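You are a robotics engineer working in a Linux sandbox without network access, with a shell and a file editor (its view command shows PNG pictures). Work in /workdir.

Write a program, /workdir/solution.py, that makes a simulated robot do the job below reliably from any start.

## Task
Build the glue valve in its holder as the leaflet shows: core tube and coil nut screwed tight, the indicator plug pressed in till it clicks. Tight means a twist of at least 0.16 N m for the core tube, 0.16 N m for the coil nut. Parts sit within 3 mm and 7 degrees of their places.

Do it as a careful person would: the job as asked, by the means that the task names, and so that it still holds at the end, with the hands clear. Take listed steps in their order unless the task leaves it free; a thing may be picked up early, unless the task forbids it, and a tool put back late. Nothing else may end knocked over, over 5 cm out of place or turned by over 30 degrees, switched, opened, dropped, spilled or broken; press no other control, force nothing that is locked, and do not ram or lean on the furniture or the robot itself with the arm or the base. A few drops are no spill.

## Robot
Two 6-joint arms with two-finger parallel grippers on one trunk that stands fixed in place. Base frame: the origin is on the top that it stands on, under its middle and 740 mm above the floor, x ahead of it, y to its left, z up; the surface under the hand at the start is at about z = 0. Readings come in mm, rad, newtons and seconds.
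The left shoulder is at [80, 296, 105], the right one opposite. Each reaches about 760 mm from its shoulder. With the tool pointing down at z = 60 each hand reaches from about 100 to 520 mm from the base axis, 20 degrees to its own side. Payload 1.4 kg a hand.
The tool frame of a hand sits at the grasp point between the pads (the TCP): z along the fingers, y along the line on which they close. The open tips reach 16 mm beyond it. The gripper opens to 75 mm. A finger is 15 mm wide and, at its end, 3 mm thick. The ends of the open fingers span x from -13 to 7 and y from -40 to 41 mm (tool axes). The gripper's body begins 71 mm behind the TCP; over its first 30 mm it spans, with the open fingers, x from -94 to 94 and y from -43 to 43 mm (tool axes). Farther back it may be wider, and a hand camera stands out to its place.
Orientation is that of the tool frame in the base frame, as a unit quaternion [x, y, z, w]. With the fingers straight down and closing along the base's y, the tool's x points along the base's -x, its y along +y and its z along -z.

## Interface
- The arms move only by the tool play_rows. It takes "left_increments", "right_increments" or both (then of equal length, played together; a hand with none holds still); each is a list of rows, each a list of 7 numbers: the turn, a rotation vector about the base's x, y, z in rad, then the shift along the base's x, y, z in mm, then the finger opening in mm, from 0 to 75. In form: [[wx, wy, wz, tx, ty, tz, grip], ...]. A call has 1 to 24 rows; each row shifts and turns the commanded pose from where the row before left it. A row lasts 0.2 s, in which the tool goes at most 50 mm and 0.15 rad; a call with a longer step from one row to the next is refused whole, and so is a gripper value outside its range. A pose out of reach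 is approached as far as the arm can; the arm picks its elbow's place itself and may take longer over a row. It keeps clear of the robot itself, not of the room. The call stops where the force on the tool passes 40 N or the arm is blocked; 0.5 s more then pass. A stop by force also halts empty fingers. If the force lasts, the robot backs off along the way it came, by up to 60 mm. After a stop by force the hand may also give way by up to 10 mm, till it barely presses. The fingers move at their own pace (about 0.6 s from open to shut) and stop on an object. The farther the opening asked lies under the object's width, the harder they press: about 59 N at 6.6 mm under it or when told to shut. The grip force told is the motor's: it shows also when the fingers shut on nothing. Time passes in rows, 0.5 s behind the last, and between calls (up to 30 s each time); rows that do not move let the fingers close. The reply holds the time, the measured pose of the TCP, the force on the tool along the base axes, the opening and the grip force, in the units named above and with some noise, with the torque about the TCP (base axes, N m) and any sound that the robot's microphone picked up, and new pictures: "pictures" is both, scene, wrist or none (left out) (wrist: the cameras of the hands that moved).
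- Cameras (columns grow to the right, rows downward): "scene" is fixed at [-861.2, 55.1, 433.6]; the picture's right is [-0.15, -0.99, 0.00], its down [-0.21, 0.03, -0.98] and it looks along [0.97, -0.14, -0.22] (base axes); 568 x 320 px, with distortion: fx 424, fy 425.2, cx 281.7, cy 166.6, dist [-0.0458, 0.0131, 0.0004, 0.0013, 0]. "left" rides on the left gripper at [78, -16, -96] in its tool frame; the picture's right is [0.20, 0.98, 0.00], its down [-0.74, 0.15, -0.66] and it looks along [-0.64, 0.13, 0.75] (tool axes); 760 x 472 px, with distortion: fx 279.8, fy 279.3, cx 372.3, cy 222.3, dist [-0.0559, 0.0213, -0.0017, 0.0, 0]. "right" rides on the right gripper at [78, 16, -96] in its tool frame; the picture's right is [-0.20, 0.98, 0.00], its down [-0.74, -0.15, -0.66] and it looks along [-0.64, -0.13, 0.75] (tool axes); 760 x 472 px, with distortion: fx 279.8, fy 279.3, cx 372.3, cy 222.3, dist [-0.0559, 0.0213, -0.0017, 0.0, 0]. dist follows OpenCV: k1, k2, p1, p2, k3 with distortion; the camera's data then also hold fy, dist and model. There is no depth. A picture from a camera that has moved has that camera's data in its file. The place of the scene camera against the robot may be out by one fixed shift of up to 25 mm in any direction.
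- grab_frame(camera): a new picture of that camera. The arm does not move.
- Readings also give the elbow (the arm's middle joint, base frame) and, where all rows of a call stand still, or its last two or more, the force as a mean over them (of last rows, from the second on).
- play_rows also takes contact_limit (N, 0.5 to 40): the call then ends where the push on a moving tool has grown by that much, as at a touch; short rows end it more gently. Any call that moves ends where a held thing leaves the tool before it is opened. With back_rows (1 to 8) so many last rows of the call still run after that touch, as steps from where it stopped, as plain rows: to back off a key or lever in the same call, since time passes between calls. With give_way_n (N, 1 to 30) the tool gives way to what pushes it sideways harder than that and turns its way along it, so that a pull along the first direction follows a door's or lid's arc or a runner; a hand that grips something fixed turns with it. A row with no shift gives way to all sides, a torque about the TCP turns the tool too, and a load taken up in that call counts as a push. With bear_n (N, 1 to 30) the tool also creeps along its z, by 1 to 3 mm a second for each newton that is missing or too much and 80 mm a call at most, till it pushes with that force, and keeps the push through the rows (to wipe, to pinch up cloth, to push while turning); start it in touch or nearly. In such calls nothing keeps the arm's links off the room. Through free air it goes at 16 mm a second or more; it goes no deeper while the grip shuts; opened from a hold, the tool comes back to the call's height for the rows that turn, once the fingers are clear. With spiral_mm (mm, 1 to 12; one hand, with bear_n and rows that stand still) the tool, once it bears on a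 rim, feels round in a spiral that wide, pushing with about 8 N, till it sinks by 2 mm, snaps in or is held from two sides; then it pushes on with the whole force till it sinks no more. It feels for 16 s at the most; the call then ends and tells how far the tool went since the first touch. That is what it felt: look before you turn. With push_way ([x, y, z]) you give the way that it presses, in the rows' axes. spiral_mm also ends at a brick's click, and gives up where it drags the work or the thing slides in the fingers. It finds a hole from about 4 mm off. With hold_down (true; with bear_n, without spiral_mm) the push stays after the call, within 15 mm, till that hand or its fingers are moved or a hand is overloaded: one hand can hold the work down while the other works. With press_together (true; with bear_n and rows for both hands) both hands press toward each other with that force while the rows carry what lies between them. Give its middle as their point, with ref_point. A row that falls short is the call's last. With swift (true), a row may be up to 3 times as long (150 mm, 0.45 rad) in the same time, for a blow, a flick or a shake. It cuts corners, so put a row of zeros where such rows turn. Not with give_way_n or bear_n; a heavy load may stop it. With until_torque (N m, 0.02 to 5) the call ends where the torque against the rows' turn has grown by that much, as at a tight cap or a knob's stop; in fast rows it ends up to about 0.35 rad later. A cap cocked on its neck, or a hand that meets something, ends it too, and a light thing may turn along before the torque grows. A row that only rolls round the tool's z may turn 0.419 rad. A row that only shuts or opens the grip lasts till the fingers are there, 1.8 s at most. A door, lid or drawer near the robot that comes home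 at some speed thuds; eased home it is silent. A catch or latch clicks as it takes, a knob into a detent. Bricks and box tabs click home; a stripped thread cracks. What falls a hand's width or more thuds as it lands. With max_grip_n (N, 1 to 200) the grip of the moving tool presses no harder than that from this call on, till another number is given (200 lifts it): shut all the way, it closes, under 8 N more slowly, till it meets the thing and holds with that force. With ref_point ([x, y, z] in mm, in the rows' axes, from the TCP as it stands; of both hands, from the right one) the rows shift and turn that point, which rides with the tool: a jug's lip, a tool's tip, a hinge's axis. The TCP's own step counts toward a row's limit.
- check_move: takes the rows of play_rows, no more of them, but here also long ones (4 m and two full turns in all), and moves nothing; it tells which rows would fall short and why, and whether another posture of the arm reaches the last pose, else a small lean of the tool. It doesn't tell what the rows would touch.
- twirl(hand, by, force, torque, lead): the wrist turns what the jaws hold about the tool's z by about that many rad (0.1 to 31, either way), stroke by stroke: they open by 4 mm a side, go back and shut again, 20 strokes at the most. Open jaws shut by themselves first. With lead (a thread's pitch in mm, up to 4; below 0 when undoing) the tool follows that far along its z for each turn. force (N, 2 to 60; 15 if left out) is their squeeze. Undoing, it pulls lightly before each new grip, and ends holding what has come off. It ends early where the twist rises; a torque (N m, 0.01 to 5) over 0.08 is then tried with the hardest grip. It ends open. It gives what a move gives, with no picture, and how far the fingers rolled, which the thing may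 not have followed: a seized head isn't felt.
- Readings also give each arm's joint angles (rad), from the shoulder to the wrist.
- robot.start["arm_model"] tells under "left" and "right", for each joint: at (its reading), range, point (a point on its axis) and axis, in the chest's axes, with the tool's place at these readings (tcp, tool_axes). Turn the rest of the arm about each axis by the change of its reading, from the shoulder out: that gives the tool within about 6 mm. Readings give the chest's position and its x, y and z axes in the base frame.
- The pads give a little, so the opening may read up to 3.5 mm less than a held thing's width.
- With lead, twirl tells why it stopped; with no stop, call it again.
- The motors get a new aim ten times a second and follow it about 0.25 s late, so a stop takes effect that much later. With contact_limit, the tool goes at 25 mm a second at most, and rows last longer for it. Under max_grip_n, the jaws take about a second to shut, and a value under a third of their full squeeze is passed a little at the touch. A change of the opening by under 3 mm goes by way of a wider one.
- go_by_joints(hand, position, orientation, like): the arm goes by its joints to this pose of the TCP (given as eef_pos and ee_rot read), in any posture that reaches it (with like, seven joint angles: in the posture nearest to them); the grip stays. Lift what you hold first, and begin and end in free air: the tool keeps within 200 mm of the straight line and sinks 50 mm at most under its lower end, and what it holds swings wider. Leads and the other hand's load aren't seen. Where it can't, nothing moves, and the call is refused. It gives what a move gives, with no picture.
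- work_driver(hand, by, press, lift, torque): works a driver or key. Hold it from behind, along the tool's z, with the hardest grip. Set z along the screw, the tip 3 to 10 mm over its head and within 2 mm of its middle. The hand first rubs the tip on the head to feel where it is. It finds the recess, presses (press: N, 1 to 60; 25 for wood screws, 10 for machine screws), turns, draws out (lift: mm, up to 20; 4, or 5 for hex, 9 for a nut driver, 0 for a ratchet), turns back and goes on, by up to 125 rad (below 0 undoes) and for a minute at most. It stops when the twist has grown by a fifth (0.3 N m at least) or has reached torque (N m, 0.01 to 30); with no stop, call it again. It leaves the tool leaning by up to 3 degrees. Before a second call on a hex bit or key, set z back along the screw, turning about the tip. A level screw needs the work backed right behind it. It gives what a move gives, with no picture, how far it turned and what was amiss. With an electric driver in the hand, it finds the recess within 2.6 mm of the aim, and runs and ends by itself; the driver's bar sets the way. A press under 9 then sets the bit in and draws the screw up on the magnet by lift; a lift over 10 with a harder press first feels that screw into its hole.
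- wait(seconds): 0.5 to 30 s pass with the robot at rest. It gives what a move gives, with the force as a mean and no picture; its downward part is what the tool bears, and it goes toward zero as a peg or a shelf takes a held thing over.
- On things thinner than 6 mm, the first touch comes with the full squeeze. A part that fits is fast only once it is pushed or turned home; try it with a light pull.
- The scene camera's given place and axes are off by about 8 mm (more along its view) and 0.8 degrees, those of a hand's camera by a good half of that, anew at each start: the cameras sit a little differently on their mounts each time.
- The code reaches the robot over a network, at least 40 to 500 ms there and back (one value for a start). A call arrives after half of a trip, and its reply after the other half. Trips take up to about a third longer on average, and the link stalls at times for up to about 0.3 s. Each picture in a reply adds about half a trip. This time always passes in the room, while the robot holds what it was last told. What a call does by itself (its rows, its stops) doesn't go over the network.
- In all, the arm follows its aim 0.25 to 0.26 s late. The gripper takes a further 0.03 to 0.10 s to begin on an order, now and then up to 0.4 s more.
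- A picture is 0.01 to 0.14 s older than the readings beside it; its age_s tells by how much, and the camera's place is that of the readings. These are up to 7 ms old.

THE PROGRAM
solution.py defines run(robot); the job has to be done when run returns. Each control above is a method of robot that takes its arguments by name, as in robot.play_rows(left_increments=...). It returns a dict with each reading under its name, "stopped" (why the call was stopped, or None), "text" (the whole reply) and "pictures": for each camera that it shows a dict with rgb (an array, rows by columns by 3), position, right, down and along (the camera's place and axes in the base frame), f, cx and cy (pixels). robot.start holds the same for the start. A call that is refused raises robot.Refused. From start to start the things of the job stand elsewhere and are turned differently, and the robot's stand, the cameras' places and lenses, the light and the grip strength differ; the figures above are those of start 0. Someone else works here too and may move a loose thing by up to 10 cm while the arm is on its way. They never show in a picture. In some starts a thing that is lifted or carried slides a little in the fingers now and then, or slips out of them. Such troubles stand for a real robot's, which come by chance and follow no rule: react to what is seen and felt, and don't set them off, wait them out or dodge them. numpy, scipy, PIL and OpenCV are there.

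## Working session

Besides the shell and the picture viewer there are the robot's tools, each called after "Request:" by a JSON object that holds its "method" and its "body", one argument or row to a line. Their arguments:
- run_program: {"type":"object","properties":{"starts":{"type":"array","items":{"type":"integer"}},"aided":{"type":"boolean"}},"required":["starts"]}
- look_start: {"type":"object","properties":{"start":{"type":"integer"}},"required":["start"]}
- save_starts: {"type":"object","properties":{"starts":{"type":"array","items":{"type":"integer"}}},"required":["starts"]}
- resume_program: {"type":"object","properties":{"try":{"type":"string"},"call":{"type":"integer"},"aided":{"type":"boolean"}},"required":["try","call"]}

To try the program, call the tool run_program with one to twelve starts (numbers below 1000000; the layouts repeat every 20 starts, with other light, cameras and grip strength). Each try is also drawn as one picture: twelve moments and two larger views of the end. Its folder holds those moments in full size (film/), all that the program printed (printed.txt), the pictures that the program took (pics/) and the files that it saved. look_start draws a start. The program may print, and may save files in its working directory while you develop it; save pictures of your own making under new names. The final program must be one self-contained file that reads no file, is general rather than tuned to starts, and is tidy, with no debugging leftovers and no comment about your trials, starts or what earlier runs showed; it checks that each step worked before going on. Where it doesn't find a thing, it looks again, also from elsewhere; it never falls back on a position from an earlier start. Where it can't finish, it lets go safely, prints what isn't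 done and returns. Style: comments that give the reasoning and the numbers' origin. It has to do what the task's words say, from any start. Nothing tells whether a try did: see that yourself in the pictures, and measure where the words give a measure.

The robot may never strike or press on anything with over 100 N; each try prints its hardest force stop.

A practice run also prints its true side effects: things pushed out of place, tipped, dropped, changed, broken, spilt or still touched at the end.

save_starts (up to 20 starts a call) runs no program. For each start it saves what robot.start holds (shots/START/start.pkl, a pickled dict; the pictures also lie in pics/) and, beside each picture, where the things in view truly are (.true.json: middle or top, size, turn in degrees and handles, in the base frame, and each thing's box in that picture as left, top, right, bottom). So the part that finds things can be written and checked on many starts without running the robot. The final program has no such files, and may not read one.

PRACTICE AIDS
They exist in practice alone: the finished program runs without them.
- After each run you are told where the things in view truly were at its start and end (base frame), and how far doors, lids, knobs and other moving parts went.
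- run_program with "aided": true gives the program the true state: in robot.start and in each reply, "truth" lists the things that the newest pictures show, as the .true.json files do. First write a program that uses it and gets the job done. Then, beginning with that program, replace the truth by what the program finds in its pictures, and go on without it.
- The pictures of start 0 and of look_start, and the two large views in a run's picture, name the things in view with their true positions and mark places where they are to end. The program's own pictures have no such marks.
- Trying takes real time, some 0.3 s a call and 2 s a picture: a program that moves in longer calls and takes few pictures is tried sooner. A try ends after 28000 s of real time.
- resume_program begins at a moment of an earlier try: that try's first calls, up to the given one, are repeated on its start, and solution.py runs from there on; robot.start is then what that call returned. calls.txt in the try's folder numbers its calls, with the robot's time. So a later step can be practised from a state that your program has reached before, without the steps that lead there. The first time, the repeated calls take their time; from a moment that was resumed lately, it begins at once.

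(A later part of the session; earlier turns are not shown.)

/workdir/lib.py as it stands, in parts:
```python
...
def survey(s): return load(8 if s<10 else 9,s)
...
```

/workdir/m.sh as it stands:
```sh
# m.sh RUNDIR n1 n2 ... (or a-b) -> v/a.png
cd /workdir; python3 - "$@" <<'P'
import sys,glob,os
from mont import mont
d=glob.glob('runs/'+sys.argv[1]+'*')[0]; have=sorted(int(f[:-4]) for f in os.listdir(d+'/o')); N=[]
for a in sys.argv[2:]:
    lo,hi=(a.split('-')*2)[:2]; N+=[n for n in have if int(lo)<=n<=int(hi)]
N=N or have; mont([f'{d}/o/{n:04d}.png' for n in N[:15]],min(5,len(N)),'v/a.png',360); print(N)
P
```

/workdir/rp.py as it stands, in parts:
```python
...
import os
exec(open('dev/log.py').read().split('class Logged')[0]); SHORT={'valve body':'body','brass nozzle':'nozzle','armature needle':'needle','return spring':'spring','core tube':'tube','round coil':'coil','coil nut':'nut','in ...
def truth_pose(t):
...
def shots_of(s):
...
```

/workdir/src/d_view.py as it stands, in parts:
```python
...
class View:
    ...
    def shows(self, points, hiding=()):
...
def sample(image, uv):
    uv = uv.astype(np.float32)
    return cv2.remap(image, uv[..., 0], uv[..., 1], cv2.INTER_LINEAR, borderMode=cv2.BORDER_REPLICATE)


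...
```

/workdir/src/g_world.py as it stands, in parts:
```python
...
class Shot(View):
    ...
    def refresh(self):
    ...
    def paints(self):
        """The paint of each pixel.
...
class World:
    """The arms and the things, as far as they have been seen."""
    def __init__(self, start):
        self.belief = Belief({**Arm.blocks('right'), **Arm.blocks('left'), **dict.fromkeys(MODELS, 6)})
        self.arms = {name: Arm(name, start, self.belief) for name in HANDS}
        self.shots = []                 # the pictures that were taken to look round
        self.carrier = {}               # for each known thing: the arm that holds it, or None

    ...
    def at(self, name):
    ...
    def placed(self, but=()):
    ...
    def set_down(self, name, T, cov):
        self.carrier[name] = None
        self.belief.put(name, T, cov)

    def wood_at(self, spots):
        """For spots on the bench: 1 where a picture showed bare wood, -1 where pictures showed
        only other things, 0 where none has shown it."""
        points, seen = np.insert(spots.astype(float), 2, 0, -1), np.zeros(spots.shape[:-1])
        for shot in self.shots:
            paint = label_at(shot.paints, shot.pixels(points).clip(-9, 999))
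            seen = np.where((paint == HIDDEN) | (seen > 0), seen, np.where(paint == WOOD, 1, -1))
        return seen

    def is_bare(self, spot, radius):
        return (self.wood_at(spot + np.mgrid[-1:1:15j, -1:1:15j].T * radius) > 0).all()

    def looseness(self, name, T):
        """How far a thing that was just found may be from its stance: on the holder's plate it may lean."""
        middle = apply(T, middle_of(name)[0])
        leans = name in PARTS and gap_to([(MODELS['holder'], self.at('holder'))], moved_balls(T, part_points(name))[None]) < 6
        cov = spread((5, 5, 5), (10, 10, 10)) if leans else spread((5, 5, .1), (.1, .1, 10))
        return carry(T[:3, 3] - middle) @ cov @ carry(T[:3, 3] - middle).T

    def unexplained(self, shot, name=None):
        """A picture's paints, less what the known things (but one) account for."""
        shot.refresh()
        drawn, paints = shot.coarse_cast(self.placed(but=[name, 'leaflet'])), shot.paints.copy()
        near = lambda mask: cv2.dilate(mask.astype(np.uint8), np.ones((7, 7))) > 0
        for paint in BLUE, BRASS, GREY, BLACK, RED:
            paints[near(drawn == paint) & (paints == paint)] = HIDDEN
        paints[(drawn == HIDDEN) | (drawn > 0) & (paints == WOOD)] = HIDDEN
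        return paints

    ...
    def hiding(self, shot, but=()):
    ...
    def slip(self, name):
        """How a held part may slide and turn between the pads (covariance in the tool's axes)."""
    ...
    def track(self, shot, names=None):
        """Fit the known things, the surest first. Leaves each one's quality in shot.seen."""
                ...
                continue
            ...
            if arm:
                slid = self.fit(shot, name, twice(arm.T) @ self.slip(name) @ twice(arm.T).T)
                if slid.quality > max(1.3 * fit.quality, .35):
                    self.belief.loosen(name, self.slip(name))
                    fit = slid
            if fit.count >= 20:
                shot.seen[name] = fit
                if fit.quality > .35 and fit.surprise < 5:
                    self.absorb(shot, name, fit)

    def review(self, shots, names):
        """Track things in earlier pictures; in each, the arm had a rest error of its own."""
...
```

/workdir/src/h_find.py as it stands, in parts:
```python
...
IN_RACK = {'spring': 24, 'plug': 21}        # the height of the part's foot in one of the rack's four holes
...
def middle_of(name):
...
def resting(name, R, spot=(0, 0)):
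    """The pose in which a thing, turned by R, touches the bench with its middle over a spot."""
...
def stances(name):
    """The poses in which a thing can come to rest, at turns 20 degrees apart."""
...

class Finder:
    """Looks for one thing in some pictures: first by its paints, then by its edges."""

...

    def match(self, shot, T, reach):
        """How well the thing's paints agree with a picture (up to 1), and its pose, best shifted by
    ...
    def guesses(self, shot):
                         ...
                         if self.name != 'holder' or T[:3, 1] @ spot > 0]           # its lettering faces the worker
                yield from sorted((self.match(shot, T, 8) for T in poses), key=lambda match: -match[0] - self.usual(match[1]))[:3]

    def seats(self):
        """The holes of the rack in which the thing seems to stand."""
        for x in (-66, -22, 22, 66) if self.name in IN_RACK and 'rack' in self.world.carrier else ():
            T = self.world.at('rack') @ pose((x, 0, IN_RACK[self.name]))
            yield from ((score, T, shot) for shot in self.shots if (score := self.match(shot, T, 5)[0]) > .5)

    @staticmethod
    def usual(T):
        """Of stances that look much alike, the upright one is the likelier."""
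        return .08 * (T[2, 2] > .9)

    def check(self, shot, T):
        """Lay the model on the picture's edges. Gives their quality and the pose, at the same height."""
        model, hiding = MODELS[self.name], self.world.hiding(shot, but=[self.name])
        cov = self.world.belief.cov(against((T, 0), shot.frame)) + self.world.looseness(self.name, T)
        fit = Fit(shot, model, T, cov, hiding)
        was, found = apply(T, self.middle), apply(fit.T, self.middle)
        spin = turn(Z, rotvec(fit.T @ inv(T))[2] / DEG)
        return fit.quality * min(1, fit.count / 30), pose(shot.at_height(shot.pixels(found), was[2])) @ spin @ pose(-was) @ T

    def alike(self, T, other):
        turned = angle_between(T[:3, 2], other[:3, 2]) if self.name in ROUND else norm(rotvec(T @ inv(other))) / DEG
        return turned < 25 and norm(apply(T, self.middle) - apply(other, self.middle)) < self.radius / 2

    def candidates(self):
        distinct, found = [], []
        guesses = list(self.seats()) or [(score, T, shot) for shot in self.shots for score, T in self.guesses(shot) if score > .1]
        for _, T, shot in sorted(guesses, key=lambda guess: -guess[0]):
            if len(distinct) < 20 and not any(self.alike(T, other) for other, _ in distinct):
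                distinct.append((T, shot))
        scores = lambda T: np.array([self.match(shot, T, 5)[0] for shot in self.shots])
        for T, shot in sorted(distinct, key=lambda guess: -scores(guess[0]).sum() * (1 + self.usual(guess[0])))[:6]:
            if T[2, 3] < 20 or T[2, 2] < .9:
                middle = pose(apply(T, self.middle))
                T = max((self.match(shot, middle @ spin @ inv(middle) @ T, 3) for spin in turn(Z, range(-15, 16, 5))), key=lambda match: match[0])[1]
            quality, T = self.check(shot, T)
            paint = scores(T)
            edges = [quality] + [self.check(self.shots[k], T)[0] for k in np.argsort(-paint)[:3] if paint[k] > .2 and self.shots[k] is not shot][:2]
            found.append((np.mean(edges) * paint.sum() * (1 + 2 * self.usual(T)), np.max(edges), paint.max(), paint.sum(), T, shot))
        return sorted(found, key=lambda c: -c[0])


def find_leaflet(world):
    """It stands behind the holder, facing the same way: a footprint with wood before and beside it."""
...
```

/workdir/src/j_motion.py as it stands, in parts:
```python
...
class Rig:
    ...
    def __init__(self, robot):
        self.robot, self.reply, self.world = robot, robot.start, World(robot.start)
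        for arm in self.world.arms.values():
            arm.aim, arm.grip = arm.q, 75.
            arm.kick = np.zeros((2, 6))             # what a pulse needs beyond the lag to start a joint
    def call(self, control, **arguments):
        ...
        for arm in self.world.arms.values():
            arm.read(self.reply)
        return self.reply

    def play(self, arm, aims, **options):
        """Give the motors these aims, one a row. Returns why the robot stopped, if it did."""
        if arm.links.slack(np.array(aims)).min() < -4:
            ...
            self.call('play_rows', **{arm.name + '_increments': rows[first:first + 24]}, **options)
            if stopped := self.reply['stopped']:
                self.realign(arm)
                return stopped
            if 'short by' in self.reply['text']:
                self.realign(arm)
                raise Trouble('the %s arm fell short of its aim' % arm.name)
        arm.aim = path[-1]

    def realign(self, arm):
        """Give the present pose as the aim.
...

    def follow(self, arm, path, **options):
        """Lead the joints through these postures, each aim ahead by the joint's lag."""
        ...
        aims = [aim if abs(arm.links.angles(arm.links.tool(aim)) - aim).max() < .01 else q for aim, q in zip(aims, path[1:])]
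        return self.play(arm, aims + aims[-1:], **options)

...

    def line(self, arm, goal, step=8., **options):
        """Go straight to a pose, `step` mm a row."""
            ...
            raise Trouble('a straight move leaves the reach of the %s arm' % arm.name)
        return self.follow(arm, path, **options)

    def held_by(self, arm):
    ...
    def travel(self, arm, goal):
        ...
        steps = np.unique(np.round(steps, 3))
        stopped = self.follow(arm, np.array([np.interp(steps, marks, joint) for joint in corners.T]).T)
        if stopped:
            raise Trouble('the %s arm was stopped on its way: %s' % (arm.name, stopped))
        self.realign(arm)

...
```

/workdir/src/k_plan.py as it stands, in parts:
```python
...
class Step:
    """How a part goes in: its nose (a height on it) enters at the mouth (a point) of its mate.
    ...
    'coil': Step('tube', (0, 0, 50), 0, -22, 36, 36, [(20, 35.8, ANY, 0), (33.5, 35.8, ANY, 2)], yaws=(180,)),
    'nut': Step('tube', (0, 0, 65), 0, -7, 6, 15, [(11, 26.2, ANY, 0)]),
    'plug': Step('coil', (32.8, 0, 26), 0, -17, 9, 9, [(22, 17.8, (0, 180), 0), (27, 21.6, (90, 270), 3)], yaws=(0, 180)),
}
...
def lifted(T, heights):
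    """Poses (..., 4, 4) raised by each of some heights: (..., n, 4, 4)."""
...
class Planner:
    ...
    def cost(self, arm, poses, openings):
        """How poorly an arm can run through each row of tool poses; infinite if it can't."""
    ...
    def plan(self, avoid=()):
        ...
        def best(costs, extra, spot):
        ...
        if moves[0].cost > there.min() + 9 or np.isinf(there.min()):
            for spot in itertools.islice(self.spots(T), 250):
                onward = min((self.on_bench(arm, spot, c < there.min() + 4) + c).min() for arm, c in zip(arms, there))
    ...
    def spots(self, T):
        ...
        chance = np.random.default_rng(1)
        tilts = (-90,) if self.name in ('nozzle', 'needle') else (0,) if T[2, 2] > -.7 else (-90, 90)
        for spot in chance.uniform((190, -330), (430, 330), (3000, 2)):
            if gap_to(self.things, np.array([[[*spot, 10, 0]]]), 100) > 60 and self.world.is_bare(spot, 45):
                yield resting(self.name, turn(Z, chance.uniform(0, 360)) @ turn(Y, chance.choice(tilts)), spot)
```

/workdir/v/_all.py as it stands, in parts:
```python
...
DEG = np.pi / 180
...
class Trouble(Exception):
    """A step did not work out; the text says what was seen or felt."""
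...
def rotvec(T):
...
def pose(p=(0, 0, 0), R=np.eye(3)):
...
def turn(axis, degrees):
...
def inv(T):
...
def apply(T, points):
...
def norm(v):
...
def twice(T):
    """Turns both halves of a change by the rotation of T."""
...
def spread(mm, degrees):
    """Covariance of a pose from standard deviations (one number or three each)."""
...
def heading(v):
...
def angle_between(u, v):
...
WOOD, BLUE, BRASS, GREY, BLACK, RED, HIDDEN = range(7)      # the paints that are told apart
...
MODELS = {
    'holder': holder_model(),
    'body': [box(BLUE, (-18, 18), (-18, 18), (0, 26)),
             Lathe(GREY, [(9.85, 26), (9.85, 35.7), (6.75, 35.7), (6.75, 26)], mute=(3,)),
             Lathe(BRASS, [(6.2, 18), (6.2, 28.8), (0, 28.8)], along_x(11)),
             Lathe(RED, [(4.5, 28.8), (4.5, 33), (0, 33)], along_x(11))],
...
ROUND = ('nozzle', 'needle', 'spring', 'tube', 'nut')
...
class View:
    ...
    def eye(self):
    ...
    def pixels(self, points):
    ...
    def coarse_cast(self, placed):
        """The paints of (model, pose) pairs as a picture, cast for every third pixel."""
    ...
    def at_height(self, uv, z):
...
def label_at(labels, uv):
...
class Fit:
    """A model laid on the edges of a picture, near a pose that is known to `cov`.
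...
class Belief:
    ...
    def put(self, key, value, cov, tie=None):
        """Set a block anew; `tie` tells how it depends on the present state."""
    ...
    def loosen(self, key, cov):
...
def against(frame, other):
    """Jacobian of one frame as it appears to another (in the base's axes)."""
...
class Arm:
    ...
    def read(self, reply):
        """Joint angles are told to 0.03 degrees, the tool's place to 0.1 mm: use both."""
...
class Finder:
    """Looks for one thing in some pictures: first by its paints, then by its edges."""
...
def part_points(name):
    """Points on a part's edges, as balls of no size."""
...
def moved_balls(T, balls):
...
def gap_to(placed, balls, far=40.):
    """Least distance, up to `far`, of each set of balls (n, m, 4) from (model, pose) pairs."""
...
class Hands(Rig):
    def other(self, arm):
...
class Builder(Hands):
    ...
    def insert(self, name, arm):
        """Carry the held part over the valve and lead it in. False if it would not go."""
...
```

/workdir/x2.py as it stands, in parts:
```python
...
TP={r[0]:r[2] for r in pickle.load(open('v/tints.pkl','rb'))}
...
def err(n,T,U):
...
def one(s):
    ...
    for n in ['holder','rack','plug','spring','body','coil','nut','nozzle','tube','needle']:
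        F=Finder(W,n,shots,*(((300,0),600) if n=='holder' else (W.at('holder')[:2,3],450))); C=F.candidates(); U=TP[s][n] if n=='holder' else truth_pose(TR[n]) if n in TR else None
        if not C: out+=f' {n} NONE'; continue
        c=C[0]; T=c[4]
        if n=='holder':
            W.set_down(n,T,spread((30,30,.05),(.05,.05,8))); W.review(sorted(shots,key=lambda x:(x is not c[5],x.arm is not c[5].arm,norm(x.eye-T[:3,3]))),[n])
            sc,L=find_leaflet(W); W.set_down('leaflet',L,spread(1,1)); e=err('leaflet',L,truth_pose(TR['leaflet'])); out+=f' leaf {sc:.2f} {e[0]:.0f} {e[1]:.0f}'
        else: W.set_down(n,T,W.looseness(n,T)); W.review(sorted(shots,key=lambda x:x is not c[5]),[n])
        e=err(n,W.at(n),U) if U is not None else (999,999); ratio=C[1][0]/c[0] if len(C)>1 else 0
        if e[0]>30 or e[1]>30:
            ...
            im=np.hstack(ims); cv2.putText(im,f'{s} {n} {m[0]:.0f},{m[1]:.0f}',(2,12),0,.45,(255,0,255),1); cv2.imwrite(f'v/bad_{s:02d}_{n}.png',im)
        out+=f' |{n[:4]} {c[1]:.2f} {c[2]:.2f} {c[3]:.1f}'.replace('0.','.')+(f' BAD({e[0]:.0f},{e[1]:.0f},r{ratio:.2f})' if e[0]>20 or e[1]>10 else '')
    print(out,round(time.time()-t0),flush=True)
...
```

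View /workdir/v/a.png

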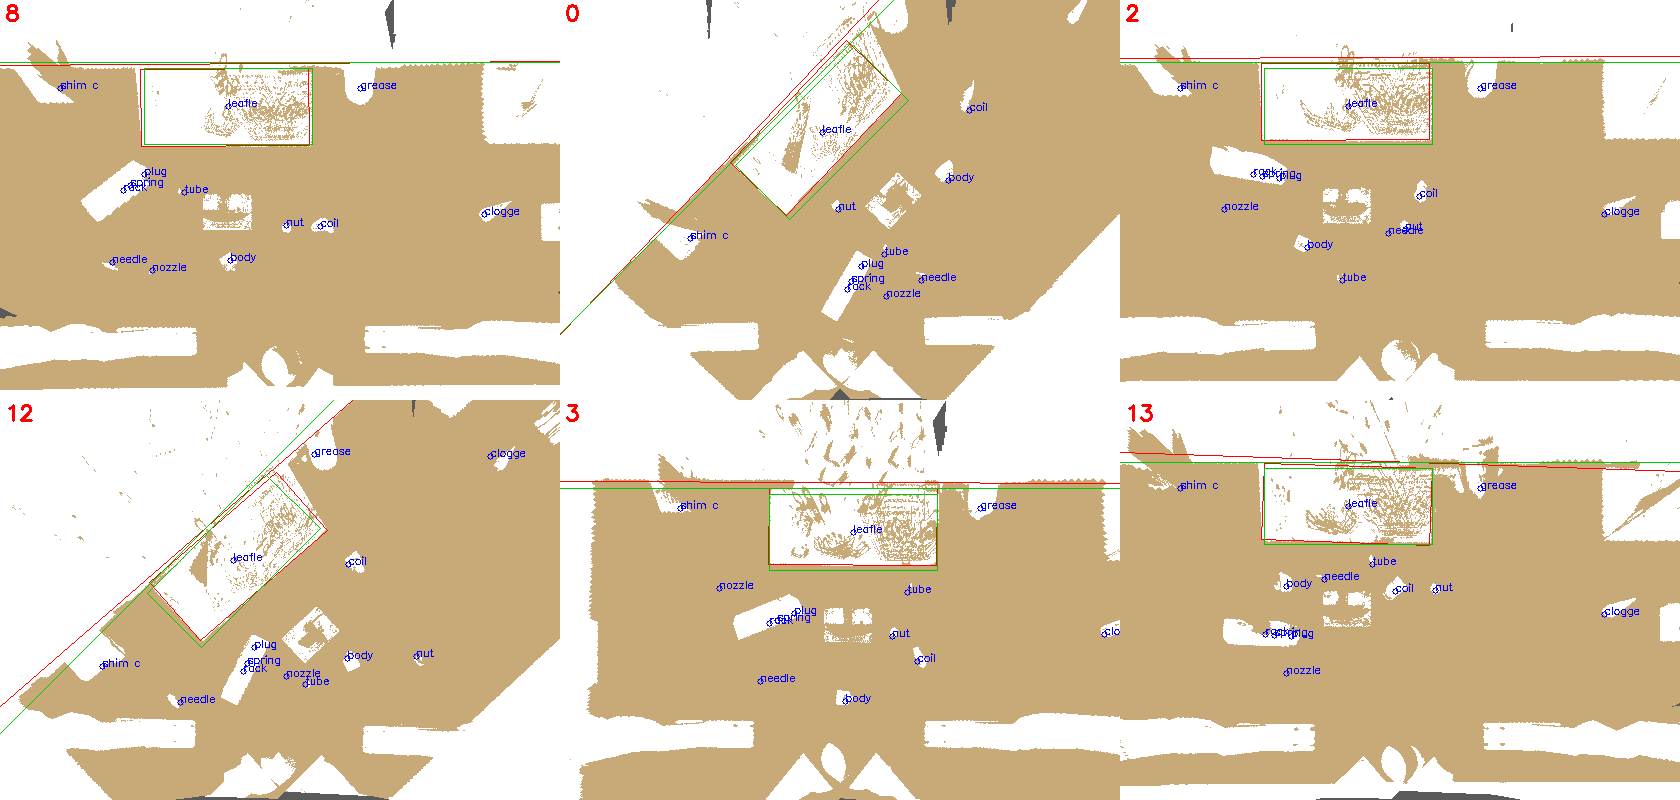

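```bash
cd /workdir && python3 - <<'E'
s=open('src/g_world.py').read()
i=s.index("    def wood_at"); j=s.index("    def looseness")
s=s[:i]+'''    def wood_at(self, spots):
        """For spots on the bench, the pictures' vote: from 1 (all show wood) to -1 (all show something else)."""
        votes = []
        for shot in self.shots:
            shot.refresh()
            paint = label_at(shot.paints, shot.pixels(np.insert(spots.astype(float), 2, 0, -1)).clip(-9, 999))
            votes.append(np.select([paint == WOOD, paint != HIDDEN], [1, -1], 0))
        return np.sum(votes, 0) / np.maximum(np.count_nonzero(votes, 0), 1)

'''+s[j:]
open('src/g_world.py','w').write(s)
s=open('src/k_plan.py').read()
s=s.replace('''        for spot in chance.uniform((190, -330), (430, 330), (3000, 2)):
            if gap_to(self.things, np.array([[[*spot, 10, 0]]]), 100) > 60 and self.world.is_bare(spot, 45):
                yield resting(self.name, turn(Z, chance.uniform(0, 360)) @ turn(Y, chance.choice(tilts)), spot)''','''        spots = chance.uniform((190, -330), (430, 330), (1500, 2))
        bare = (self.world.wood_at(spots[:, None] + np.mgrid[-40:41:10, -40:41:10].reshape(2, -1).T) > -.3).all(1)
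        for spot in spots[bare & (gap_to(self.things, np.insert(spots, 2, [[10], [0]], 1)[:, None], 100) > 60)]:
            yield resting(self.name, turn(Z, chance.uniform(0, 360)) @ turn(Y, chance.choice(tilts)), spot)''')
open('src/k_plan.py','w').write(s)
s=open('src/h_find.py').read()
i=s.index("    def seats"); j=s.index("def find_leaflet")
s=s[:i]+'''    def seats(self):
        """For the spring and the plug: each hole of the rack, with the picture that shows it best."""
        for x in (-66, -22, 22, 66) if self.name in IN_RACK and 'rack' in self.world.carrier else ():
            T = self.world.at('rack') @ pose((x, 0, IN_RACK[self.name]))
            yield T, self.shots[self.scores(T).argmax()]

    def spots(self):
        """The likeliest poses on the bench, each with the picture that gave it."""
        guesses = [(score, T, shot) for shot in self.shots for score, T in self.guesses(shot) if score > .1]
        things, distinct = self.world.placed(but=[self.name, 'holder']), []
        for _, T, shot in sorted(guesses, key=lambda guess: -guess[0]):
            if len(distinct) < 20 and not any(self.alike(T, other) for other, _ in distinct):
                distinct += [(T, shot)] * int(gap_to(things, moved_balls(T, part_points(self.name))[None])[0] > -7)
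        for T, shot in sorted(distinct, key=lambda guess: -self.scores(guess[0]).sum() * self.usual(guess[0]))[:6]:
            middle = pose(apply(T, self.middle))
            turned = [self.match(shot, middle @ spin @ inv(middle) @ T, 3) for spin in turn(Z, range(-15, 16, 5))]
            yield max(turned, key=lambda match: match[0])[1], shot

    def scores(self, T):
        return np.array([self.match(shot, T, 5)[0] for shot in self.shots])

    def alike(self, T, other):
        turned = angle_between(T[:3, 2], other[:3, 2]) if self.name in ROUND else norm(rotvec(T @ inv(other))) / DEG
        return turned < 25 and norm(apply(T, self.middle) - apply(other, self.middle)) < self.radius / 2

    @staticmethod
    def usual(T):
        """Of stances that look much alike, the upright one is the likelier."""
        return 1.25 if T[2, 2] > .9 else 1

    def check(self, shot, T):
        """Lay the model on the picture's edges. Gives their quality and the pose, at the same height."""
        cov = self.world.belief.cov(against((T, 0), shot.frame)) + self.world.looseness(self.name, T)
        fit = Fit(shot, MODELS[self.name], T, cov, self.world.hiding(shot, but=[self.name]))
        was, found = apply(T, self.middle), apply(fit.T, self.middle)
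        spin = turn(Z, rotvec(fit.T @ inv(T))[2] / DEG)
        return fit.quality * min(1, fit.count / 30), pose(shot.at_height(shot.pixels(found), was[2])) @ spin @ pose(-was) @ T

    def find(self):
        """Set the thing down where it is seen, if it is. Edges of other things fit to 0.3 at most."""
        for guesses in self.seats(), self.spots():
            found = []
            for T, shot in guesses:
                quality, T = self.check(shot, T)
                paint = self.scores(T)
                others = [self.shots[k] for k in np.argsort(-paint)[:3] if paint[k] > .2 and self.shots[k] is not shot]
                edges = [quality] + [self.check(other, T)[0] for other in others[:2]]
                if max(edges) > .36 and paint.max() > .2:
                    found.append((np.mean(edges) * paint.clip(-.1).sum() * self.usual(T), T, shot, max(edges), paint))
            if found:
                self.found = _, T, first, *_ = max(found, key=lambda one: one[0])
                wide = spread((30, 30, 0), 0) if self.name == 'holder' else self.world.belief.cov(against((T, 0), first.frame)) * [1, 1, 0, 0, 0, 0] * np.eye(6)
                self.world.set_down(self.name, T, self.world.looseness(self.name, T) + wide)
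                order = sorted(self.shots, key=lambda shot: (shot is not first, shot.arm is not first.arm, norm(shot.eye - T[:3, 3])))
                self.world.review(order, [self.name])
                return True
        return False


'''+s[j:]
s=s.replace("key=lambda match: -match[0] - self.usual(match[1]))[:3]","key=lambda match: -match[0] * self.usual(match[1]))[:3]")
open('src/h_find.py','w').write(s)
s=open('x2.py').read()
i=s.index("; C=F.candidates()"); j=s.index("        e=err(n,W.at(n),U)")
s=s[:i]+'''; U=TP[s][n] if n=='holder' else truth_pose(TR[n]) if n in TR else None
        if not F.find(): out+=f' {n} NONE'; continue
        _,T,sh,q,p=F.found; c=(0,q,p.max(),p.sum(),T,sh); C=[]
        if n=='holder':
            sc,L=find_leaflet(W); W.set_down('leaflet',L,spread(1,1)); e=err('leaflet',L,truth_pose(TR['leaflet'])); out+=f' leaf {sc:.2f} {e[0]:.0f} {e[1]:.0f}'
'''+s[j:]
open('x2.py','w').write(s)
E
export OMP_NUM_THREADS=1 OPENBLAS_NUM_THREADS=1; time python3 x2.py 2>&1 | sed 's/|\(hold\|rack\|plug\|body\|coil\|nut\) [^B|N]*|/|/g;s/|\(hold\|rack\|plug\|body\|coil\|nut\) [^B|N]*|/|/g'
```

```text
0: leaf 0.83 17 1 |spri .55 .77 3.6 |body .80 .72 3.9 BAD(27,94,r0.00) |coil .66 .78 2.7 BAD(21,2,r0.00) |nozz .73 .98 2.1 |tube .64 .68 1.8 |need .63 .76 1.1 20
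1: leaf 0.77 6 1 |spri .50 .76 1.8 |nozz .74 .84 6.5 |tube .66 .45 2.6 |need .54 .54 4.3 21
2: leaf 0.79 8 0 |spri .51 .76 3.0 |nozz .65 .95 5.1 |tube .56 .84 1.5 |need .47 .65 4.1 23
3: leaf 0.81 10 0 |spri .53 .84 6.2 |nozz .69 .97 5.3 |tube .36 .52 3.0 BAD(74,100,r0.00) |need .47 .60 1.7 25
4: leaf 0.78 8 1 |spri .53 .74 5.9 |coil .60 .86 4.6 BAD(3,12,r0.00) |nozz .63 .58 2.3 |tube .66 .57 1.0 |need .59 .42 2.4 22
5: leaf 0.84 3 0 |spri .70 .73 1.8 |nozz .71 1.00 6.2 |tube .62 .70 2.4 |need .60 .57 3.6 26
6: leaf 0.76 6 1 |spri .54 .82 5.4 |nozz .60 .86 3.8 |tube .54 .76 .9 |need .56 .29 1.1 BAD(18,19,r0.00) 21
7: leaf 0.76 20 2 |spri .44 .81 5.9 |nozz .59 .88 5.0 |tube .56 .64 3.1 |need .46 .49 2.0 26
8: leaf 0.81 8 0 |spri .46 .82 4.4 |nozz .70 .54 -.1 BAD(8,180,r0.00) |tube .52 .63 2.9 |need .44 .67 .2 23
9: leaf 0.67 24 1 |spri .52 .70 1.8 |nozz .69 .97 5.6 |tube .58 .75 2.5 |need .57 .47 2.5 19
10: leaf 0.87 13 1 |spri .57 .77 3.2 |nozz .54 .66 2.4 |tube .60 .59 2.5 |need .61 .67 4.2 21
11: leaf 0.69 4 0 |spri .47 .70 3.0 |nozz .66 .94 6.5 |tube .51 .85 2.5 |need .37 .56 2.4 21
12: leaf 0.82 22 2 |spri .70 .74 4.3 |nozz .75 .96 4.7 |tube .57 .81 2.1 needle NONE 20
13: leaf 0.81 7 0 |spri .72 .76 2.3 |nozz .63 .73 .6 tube NONE |need .58 .58 3.7 25
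14: leaf 0.85 13 1 |spri .54 .80 4.7 |nozz .71 .88 6.3 |tube .65 .78 3.5 |need .56 .45 1.6 21
15: leaf 0.77 19 1 |spri .55 .78 6.5 |nozz .68 .96 6.0 |tube .52 .70 3.8 |need .53 .64 2.8 19
16: leaf 0.77 8 0 |spri .58 .58 2.6 |nozz .75 .94 1.8 |tube .60 .60 2.7 |need .53 .61 3.6 20
17: leaf 0.84 5 0 |spri .66 .85 1.4 |nozz .63 .94 3.2 |tube .57 .60 2.3 |need .45 .65 3.1 22
18: leaf 0.85 19 3 |spri .56 .76 3.7 |nozz .74 .96 7.5 |tube .62 .79 1.3 |need .50 .56 2.2 21
19: leaf 0.68 18 1 |spri .50 .71 5.4 |nozz .72 .92 5.7 |tube .61 .69 1.4 |need .61 .57 3.2 22
real	3m52.940s
user	7m21.851s
sys	0m1.780s
```

View /workdir/v/a.png

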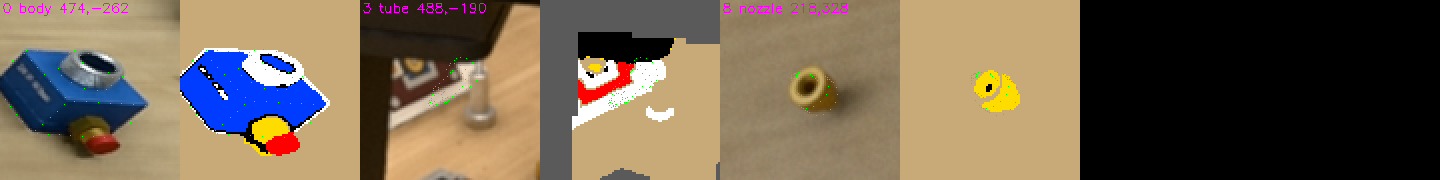

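```bash
cd /workdir && cat > x6.py <<'E'
from x2 import *
print({(tuple(t['centre']),t['yaw'],t['tilt']) for e in survey(0) for t in e['rep'].get('truth') or [] if t['name']=='valve body'})
for s,name in((0,'body'),(3,'tube'),(13,'tube')):
    W,shots,TR=shots_of(s); W.shots=shots
    Finder(W,'holder',shots,(300,0),600).find(); W.set_down('leaflet',find_leaflet(W)[1],spread(1,1))
    for n in('rack','plug','spring'): Finder(W,n,shots,W.at('holder')[:2,3],450).find()
    F=Finder(W,name,shots,W.at('holder')[:2,3],450); U=truth_pose(TR[name]); print(s,name,'truth',U[:3,3],heading(U[:,0]),F.scores(U))
    for T,sh in F.spots(): q,T2=F.check(sh,T); print('  ',shots.index(sh),T2[:3,3],T2[2,2].round(1),round(heading(T2[:,0])),round(q,2),F.scores(T2))
    print('  guesses',[(k,round(float(sc),2)) for k,sh in enumerate(shots) for sc,T in F.guesses(sh) if err(name,T,U)[0]<30 and err(name,T,U)[1]<30])
E
python3 x6.py
```

```text
{((449.0, -271.0, 18.0), -141.0, 0)}
0 body truth [ 454.67 -266.41    0.  ] -141.00000000000003 [-0.04  0.02  0.56 -0.1   0.64  0.68 -0.1   0.14  0.12  0.15  0.11 -0.1 ]
   2 [ 468.86 -256.37   -0.  ] 1.0 -139 0.58 [-0.04  0.03  0.7  -0.09  0.72  0.7  -0.1   0.54  0.51  0.53  0.64 -0.1 ]
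   2 [ 468.99 -256.21   -0.  ] 1.0 -47 0.61 [-0.04  0.03  0.59 -0.09  0.46  0.36 -0.1   0.64  0.72  0.7   0.69 -0.1 ]
   4 [ 452.33 -247.34   18.  ] 0.0 -138 0.47 [-0.05  0.03  0.67 -0.1   0.71  0.59 -0.1   0.25  0.26  0.35  0.46 -0.1 ]
   5 [ 457.62 -258.22   35.7 ] -1.0 -145 0.36 [-0.04  0.01  0.58 -0.08  0.65  0.7  -0.1   0.04  0.19  0.3   0.19 -0.1 ]
  guesses [(2, 0.76), (4, 0.72), (5, 0.69)]
3 tube truth [ 420.  -169.     0.5] -98.0 [ 0.05  0.03 -0.04  0.09  0.34  0.26 -0.1  -0.02 -0.04  0.17  0.2  -0.1 ]
   8 [ 493.73 -221.62   16.94] -0.2 -80 0.33 [ 0.18  0.49  0.41  0.43  0.3   0.35 -0.1  -0.1   0.32  0.47  0.27 -0.1 ]
   5 [ 427.02 -170.65    0.  ] 1.0 -15 0.38 [ 0.06  0.05 -0.04  0.09  0.34  0.3  -0.1  -0.04 -0.04  0.19  0.26 -0.1 ]
   5 [ 423.7  -172.59   16.94] -0.2 -148 0.33 [ 0.11  0.09  0.1   0.14  0.22  0.37 -0.1  -0.03 -0.04  0.03  0.12 -0.1 ]
   10 [ 418.65 -153.55   16.94] -0.2 121 0.27 [ 0.14  0.06  0.07  0.1   0.21  0.2  -0.1  -0.01  0.04  0.12  0.23 -0.1 ]
   0 [ 422.68 -178.31   16.94] -0.2 -130 0.12 [ 0.17  0.08  0.1   0.15  0.22  0.22 -0.1  -0.04 -0.03  0.05  0.11 -0.1 ]
   10 [ 462.63 -221.37   16.94] -0.2 -57 0.3 [ 0.05  0.08  0.22  0.11 -0.08 -0.07 -0.1  -0.03  0.06  0.28  0.18 -0.1 ]
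  guesses [(5, 0.25), (10, 0.19)]
13 tube truth [489.   70.    0.5] 72.00000000000001 [-0.1  -0.1  -0.07 -0.08  0.19 -0.1  -0.1  -0.03 -0.06  0.03  0.03  0.01]
   7 [550.19  70.73  16.94] -0.2 -7 0.26 [-0.1  -0.1  -0.04 -0.03  0.02 -0.09  0.14  0.21  0.3   0.12  0.14  0.11]
   4 [546.34 114.05  16.94] -0.2 54 0.21 [-0.1  -0.1   0.01 -0.09  0.27 -0.1   0.4   0.24  0.29  0.25  0.18  0.19]
   11 [477.16  88.59  16.94] -0.2 118 0.2 [-0.1  -0.1  -0.1  -0.09  0.03 -0.1   0.01  0.1   0.02  0.12  0.12  0.11]
   10 [446.27 153.14  16.94] -0.2 -91 0.17 [-0.1   0.04 -0.14 -0.09  0.01 -0.1  -0.09  0.02  0.09  0.12  0.11 -0.02]
   10 [451.9  231.63  16.94] -0.2 81 0.08 [-0.1  -0.08 -0.12 -0.08 -0.04 -0.1   0.04  0.09  0.02  0.07  0.1   0.01]
  guesses []
```

```bash
cd /workdir && python3 - <<'E'
s=open('src/g_world.py').read()
s=s.replace('''        drawn, paints = shot.coarse_cast(self.placed(but=[name, 'leaflet'])), shot.paints.copy()
        near = lambda mask: cv2.dilate(mask.astype(np.uint8), np.ones((7, 7))) > 0
        for paint in BLUE, BRASS, GREY, BLACK, RED:
            paints[near(drawn == paint) & (paints == paint)] = HIDDEN
        paints[(drawn == HIDDEN) | (drawn > 0) & (paints == WOOD)] = HIDDEN
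''','''        drawn, paints = shot.coarse_cast(self.placed(but=[name])), shot.paints.copy()
        near = lambda mask, pixels: cv2.dilate(mask.astype(np.uint8), np.ones((2 * pixels + 1,) * 2)) > 0
        for paint in BLUE, BRASS, GREY, BLACK, RED:
            paints[near(drawn == paint, 3) & (paints == paint)] = HIDDEN
        paints[np.where(paints == WOOD, drawn > 0, near(drawn == HIDDEN, 10))] = HIDDEN
''')
s=s.replace('''            if arm:
                slid = self.fit(shot, name, twice(arm.T) @ self.slip(name) @ twice(arm.T).T)
                if slid.quality > max(1.3 * fit.quality, .35):
                    self.belief.loosen(name, self.slip(name))
                    fit = slid
''','''            for scale in (1, 9) if arm else ():
                if scale == 1 or fit.quality < .4:
                    slid = self.fit(shot, name, scale * twice(arm.T) @ self.slip(name) @ twice(arm.T).T)
                    if slid.quality > max(1.3 * fit.quality, .35):
                        self.belief.loosen(name, scale * self.slip(name))
                        fit = slid
''')
open('src/g_world.py','w').write(s)

s=open('src/h_find.py').read()
i=s.index("    def scores"); j=s.index("    def alike")
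s=s[:i]+'''    def scores(self, T):
        """The paints' agreement in each picture; those from afar count less."""
        return np.array([self.match(shot, T, 5)[0] * min(1, 350 / norm(shot.eye - T[:3, 3])) ** 2 for shot in self.shots])

'''+s[j:]
i=s.index("    def find(self)"); j=s.index("def find_leaflet")
s=s[:i]+'''    def best(self):
        """The best sighting, or None. The edges of other things fit to 0.35 at most."""
        for guesses in (self.seats(), self.spots()) if self.shots else ():
            found = []
            for T, shot in guesses:
                quality, T = self.check(shot, T)
                paint = self.scores(T)
                others = [self.shots[k] for k in np.argsort(-paint)[:3] if paint[k] > .1 and self.shots[k] is not shot]
                edges = np.array([quality] + [self.check(other, T)[0] for other in others[:2]])
                if edges.max() > .36 and paint.max() > .15:
                    found.append(Sighting(edges.mean() * paint.clip(-.1).sum() * self.usual(T), T, shot, (edges > .4).sum()))
            if found:
                return max(found, key=lambda sighting: sighting.merit)

    def accept(self, sighting):
        T, first, world = sighting.T, sighting.shot, self.world
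        aside = np.sqrt(world.belief.cov(against((T, 0), first.frame)).diagonal()[:2].max())
        world.set_down(self.name, T, world.looseness(self.name, T) + spread((aside, aside, 0), 0))
        world.review(sorted(self.shots, key=lambda shot: (shot is not first, shot.arm is not first.arm, norm(shot.eye - T[:3, 3]))), [self.name])


'''+s[j:]
s=s.replace("class Finder:","Sighting = collections.namedtuple('Sighting', 'merit T shot views')     # views: in how many its edges fit\n\n\nclass Finder:")
open('src/h_find.py','w').write(s)

s=open('x2.py').read()
s=s.replace("if not F.find(): out","if not (B:=F.best()): out").replace("_,T,sh,q,p=F.found; c=(0,q,p.max(),p.sum(),T,sh); C=[]","F.accept(B); T=B.T; c=(0,B.merit,0,B.views,T,B.shot); C=[]")
s=s.replace("""out+=f' |{n[:4]} {c[1]:.2f} {c[2]:.2f} {c[3]:.1f}'.replace('0.','.')+""","""out+=f' {n[:4]}{c[3]}'+""")
open('x2.py','w').write(s)
E
export OMP_NUM_THREADS=1 OPENBLAS_NUM_THREADS=1; python3 x2.py > v/x2.txt 2>&1 &
cd /workdir; ./m.sh 012 70-90; head -c -2200 runs/012_start1/printed.txt | tail -5 | cut -c1-200
```

```text
[71, 73, 77, 79, 81, 85]
```

View /workdir/v/a.png

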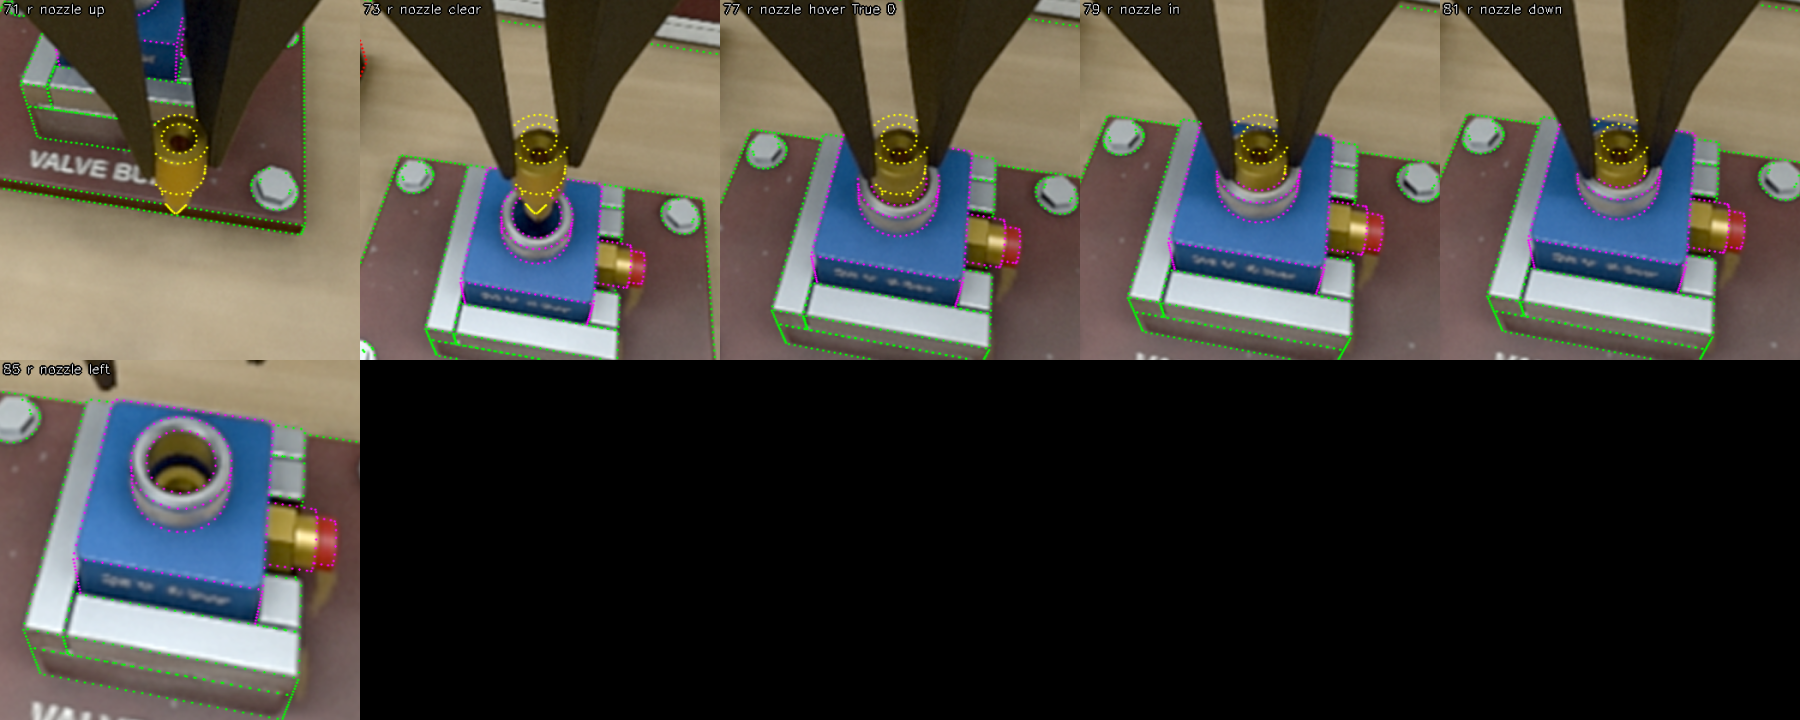

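```bash
cd /workdir && cat v/x2.txt; python3 - <<'E'
s=open('src/j_motion.py').read()
s=s.replace('''        self.robot, self.reply, self.world = robot, robot.start, World(robot.start)
''','''        self.robot, self.reply, self.world = robot, robot.start, World(robot.start)
        self.snapped = False
''')
s=s.replace('''            arm.read(self.reply)
        return self.reply
''','''            arm.read(self.reply)
        self.snapped |= any(sound in self.reply['text'].partition('heard')[2][:40] for sound in ('snap', 'click'))
''')
s=s.replace('''        """Give the motors these aims, one a row. Returns why the robot stopped, if it did."""''','''        """Give the motors these aims, one a row."""''')
s=s.replace('''            if stopped := self.reply['stopped']:
                self.realign(arm)
                return stopped
            if 'short by' in self.reply['text']:
                self.realign(arm)
                raise Trouble('the %s arm fell short of its aim' % arm.name)
        arm.aim = path[-1]
''','''            stopped = self.reply['stopped'] or 'short by' in self.reply['text'] and 'it fell short of its aim'
            if (held := self.held_by(arm)) and arm.opening < 5:
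                self.world.lose(held)
                stopped = 'the %s slipped out' % held
            if stopped:
                self.realign(arm)
                raise Trouble('the %s arm stopped: %s' % (arm.name, stopped))
        arm.aim = path[-1]
''')
s=s.replace("        return self.play(arm, aims + aims[-1:], **options)","        self.play(arm, aims + aims[-1:])").replace("def follow(self, arm, path, **options)","def follow(self, arm, path)")
s=s.replace("def line(self, arm, goal, step=8., **options)","def line(self, arm, goal, step=8.)").replace("        return self.follow(arm, path, **options)","        self.follow(arm, path)")
s=s.replace('''        stopped = self.follow(arm, np.array([np.interp(steps, marks, joint) for joint in corners.T]).T)
        if stopped:
            raise Trouble('the %s arm was stopped on its way: %s' % (arm.name, stopped))
''','''        self.follow(arm, np.array([np.interp(steps, marks, joint) for joint in corners.T]).T)
''')
open('src/j_motion.py','w').write(s)

s=open('src/g_world.py').read()
s=s.replace("        self.shots = []  ","        self.lost = {}                  # for each thing that has to be looked for: where it was last\n        self.shots = []  ")
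s=s.replace('''        self.carrier[name] = None
        self.belief.put(name, T, cov)
''','''        self.carrier[name] = None
        self.lost.pop(name, None)
        self.belief.put(name, T, cov)

    def lose(self, name):
        self.lost[name] = self.at(name)
        del self.carrier[name]

    def is_gone(self, shot, name):
        """Whether a picture shows bare wood where a thing should be."""
        middle = middle_of(name)[0]
        points = apply(self.at(name), middle + .7 * (part_points(name)[:, :3] - middle))
        paints = label_at(shot.paints, shot.pixels(points[shot.shows(points, self.hiding(shot, but=[name]))]).clip(-9, 999)[None]) if shot.shows(points, self.hiding(shot, but=[name])).mean() > .7 else [HIDDEN]
        return np.mean(np.equal(paints, WOOD)) > .85
''')
s=s.replace('''        paints = label_at(shot.paints, shot.pixels(points[shot.shows(points, self.hiding(shot, but=[name]))]).clip(-9, 999)[None]) if shot.shows(points, self.hiding(shot, but=[name])).mean() > .7 else [HIDDEN]
        return np.mean(np.equal(paints, WOOD)) > .85
''','''        shown = shot.shows(points, self.hiding(shot, but=[name]))
        return shown.mean() > .7 and np.mean(label_at(shot.paints, shot.pixels(points[None, shown])) == WOOD) > .9
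''')
s=s.replace("shot.pixels(np.insert(spots.astype(float), 2, 0, -1)).clip(-9, 999))","shot.pixels(np.insert(spots.astype(float), 2, 0, -1)))")
open('src/g_world.py','w').write(s)
s=open('src/d_view.py').read()
s=s.replace('''    uv = uv.astype(np.float32)
    return cv2.remap(labels''','''    uv = uv.clip(-9, 9999).astype(np.float32)
    return cv2.remap(labels''')
open('src/d_view.py','w').write(s)
s=open('src/h_find.py').read().replace("(edges > .4).sum()","(edges > .36).sum()"); open('src/h_find.py','w').write(s)

s=open('src/k_plan.py').read()
s=s.replace("'nut': Step('tube', (0, 0, 65), 0, -7, 6, 15,","'nut': Step('tube', (0, 0, 65), 0, -7, 6, 14,").replace("0, -17, 9, 9, [(22","0, -17, 3, 7.6, [(22")
s=s.replace("            for spot in itertools.islice(self.spots(T), 250):","            tilts = (-90,) if self.name in ('nozzle', 'needle') else (0,) if T[2, 2] > -.7 else (-90, 90)\n            for spot in self.spots(turn(Y, tilts)):")
i=s.index("    def spots")
s=s[:i]+'''    def spots(self, turns):
        """Poses for the part on free bench before the robot, in one of these stances."""
        chance = np.random.default_rng(1)
        spots = chance.uniform((190, -330), (430, 330), (1500, 2))
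        bare = (self.world.wood_at(spots[:, None] + np.mgrid[-40:41:10, -40:41:10].reshape(2, -1).T) > -.3).all(1)
        free = gap_to(self.things, np.insert(spots, 2, [[10], [0]], 1)[:, None], 100) > 60
        return [resting(self.name, turn(Z, chance.uniform(0, 360)) @ chance.choice(turns), spot) for spot in spots[bare & free][:250]]

    def spot_for(self, arm):
        """Where to leave the part as the hand holds it now: in a stance of its own if that can be, else tilted."""
        held, now = self.world.belief.value[self.name], pose(R=self.world.at(self.name)[:3, :3])
        for turns in [pose(R=T[:3, :3]) for T in stances(self.name) if angle_between(T[2, :3], now[2, :3]) < 75 or self.name in ROUND], [now]:
            spots = np.array(self.spots(turns) if turns else [])
            if len(spots) and np.isfinite((costs := self.cost(arm, lifted(spots @ inv(held), (1, 14, 30)), arm.opening + 9)).min()):
                return spots[costs.argmin()]
        raise Trouble('no place to put the %s down' % self.name)
'''
s=s.replace('''        for turns in [pose(R=T[:3, :3]) for T in stances(self.name) if angle_between(T[2, :3], now[2, :3]) < 75 or self.name in ROUND], [now]:
            spots = np.array(self.spots(turns) if turns else [])
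''','''        roll = turn(Z, heading(inv(held)[:2, 1]) - 90) if self.name in ROUND else np.eye(4)      # keeps the pads upright
        for turns in [pose(R=T[:3, :3]) @ inv(roll) for T in stances(self.name) if T[2, 2] > -.7] + [turn(Y, 90) @ inv(roll)] * 0, [now]:
            spots = np.array(self.spots(turns))
''')
open('src/k_plan.py','w').write(s)
E
sed -n '/def spot_for/,$p' src/k_plan.py
```

```text
0: leaf 0.83 17 1 hold3 rack3 plug3 spri3 body3 coil3 BAD(21,2,r0.00) nut3 nozz3 tube3 need3 20
1: leaf 0.77 6 1 hold3 rack3 plug3 spri1 body3 coil3 nut3 nozz3 tube3 need3 23
2: leaf 0.79 8 0 hold3 rack3 plug3 spri3 body3 coil3 nut3 nozz3 tube3 need3 25
3: leaf 0.81 10 0 hold3 rack3 plug3 spri3 body3 coil3 nut3 nozz3 tube1 need2 28
    def spot_for(self, arm):
        """Where to leave the part as the hand holds it now: in a stance of its own if that can be, else tilted."""
        held, now = self.world.belief.value[self.name], pose(R=self.world.at(self.name)[:3, :3])
        roll = turn(Z, heading(inv(held)[:2, 1]) - 90) if self.name in ROUND else np.eye(4)      # keeps the pads upright
        for turns in [pose(R=T[:3, :3]) @ inv(roll) for T in stances(self.name) if T[2, 2] > -.7] + [turn(Y, 90) @ inv(roll)] * 0, [now]:
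            spots = np.array(self.spots(turns))
            if len(spots) and np.isfinite((costs := self.cost(arm, lifted(spots @ inv(held), (1, 14, 30)), arm.opening + 9)).min()):
                return spots[costs.argmin()]
        raise Trouble('no place to put the %s down' % self.name)
```

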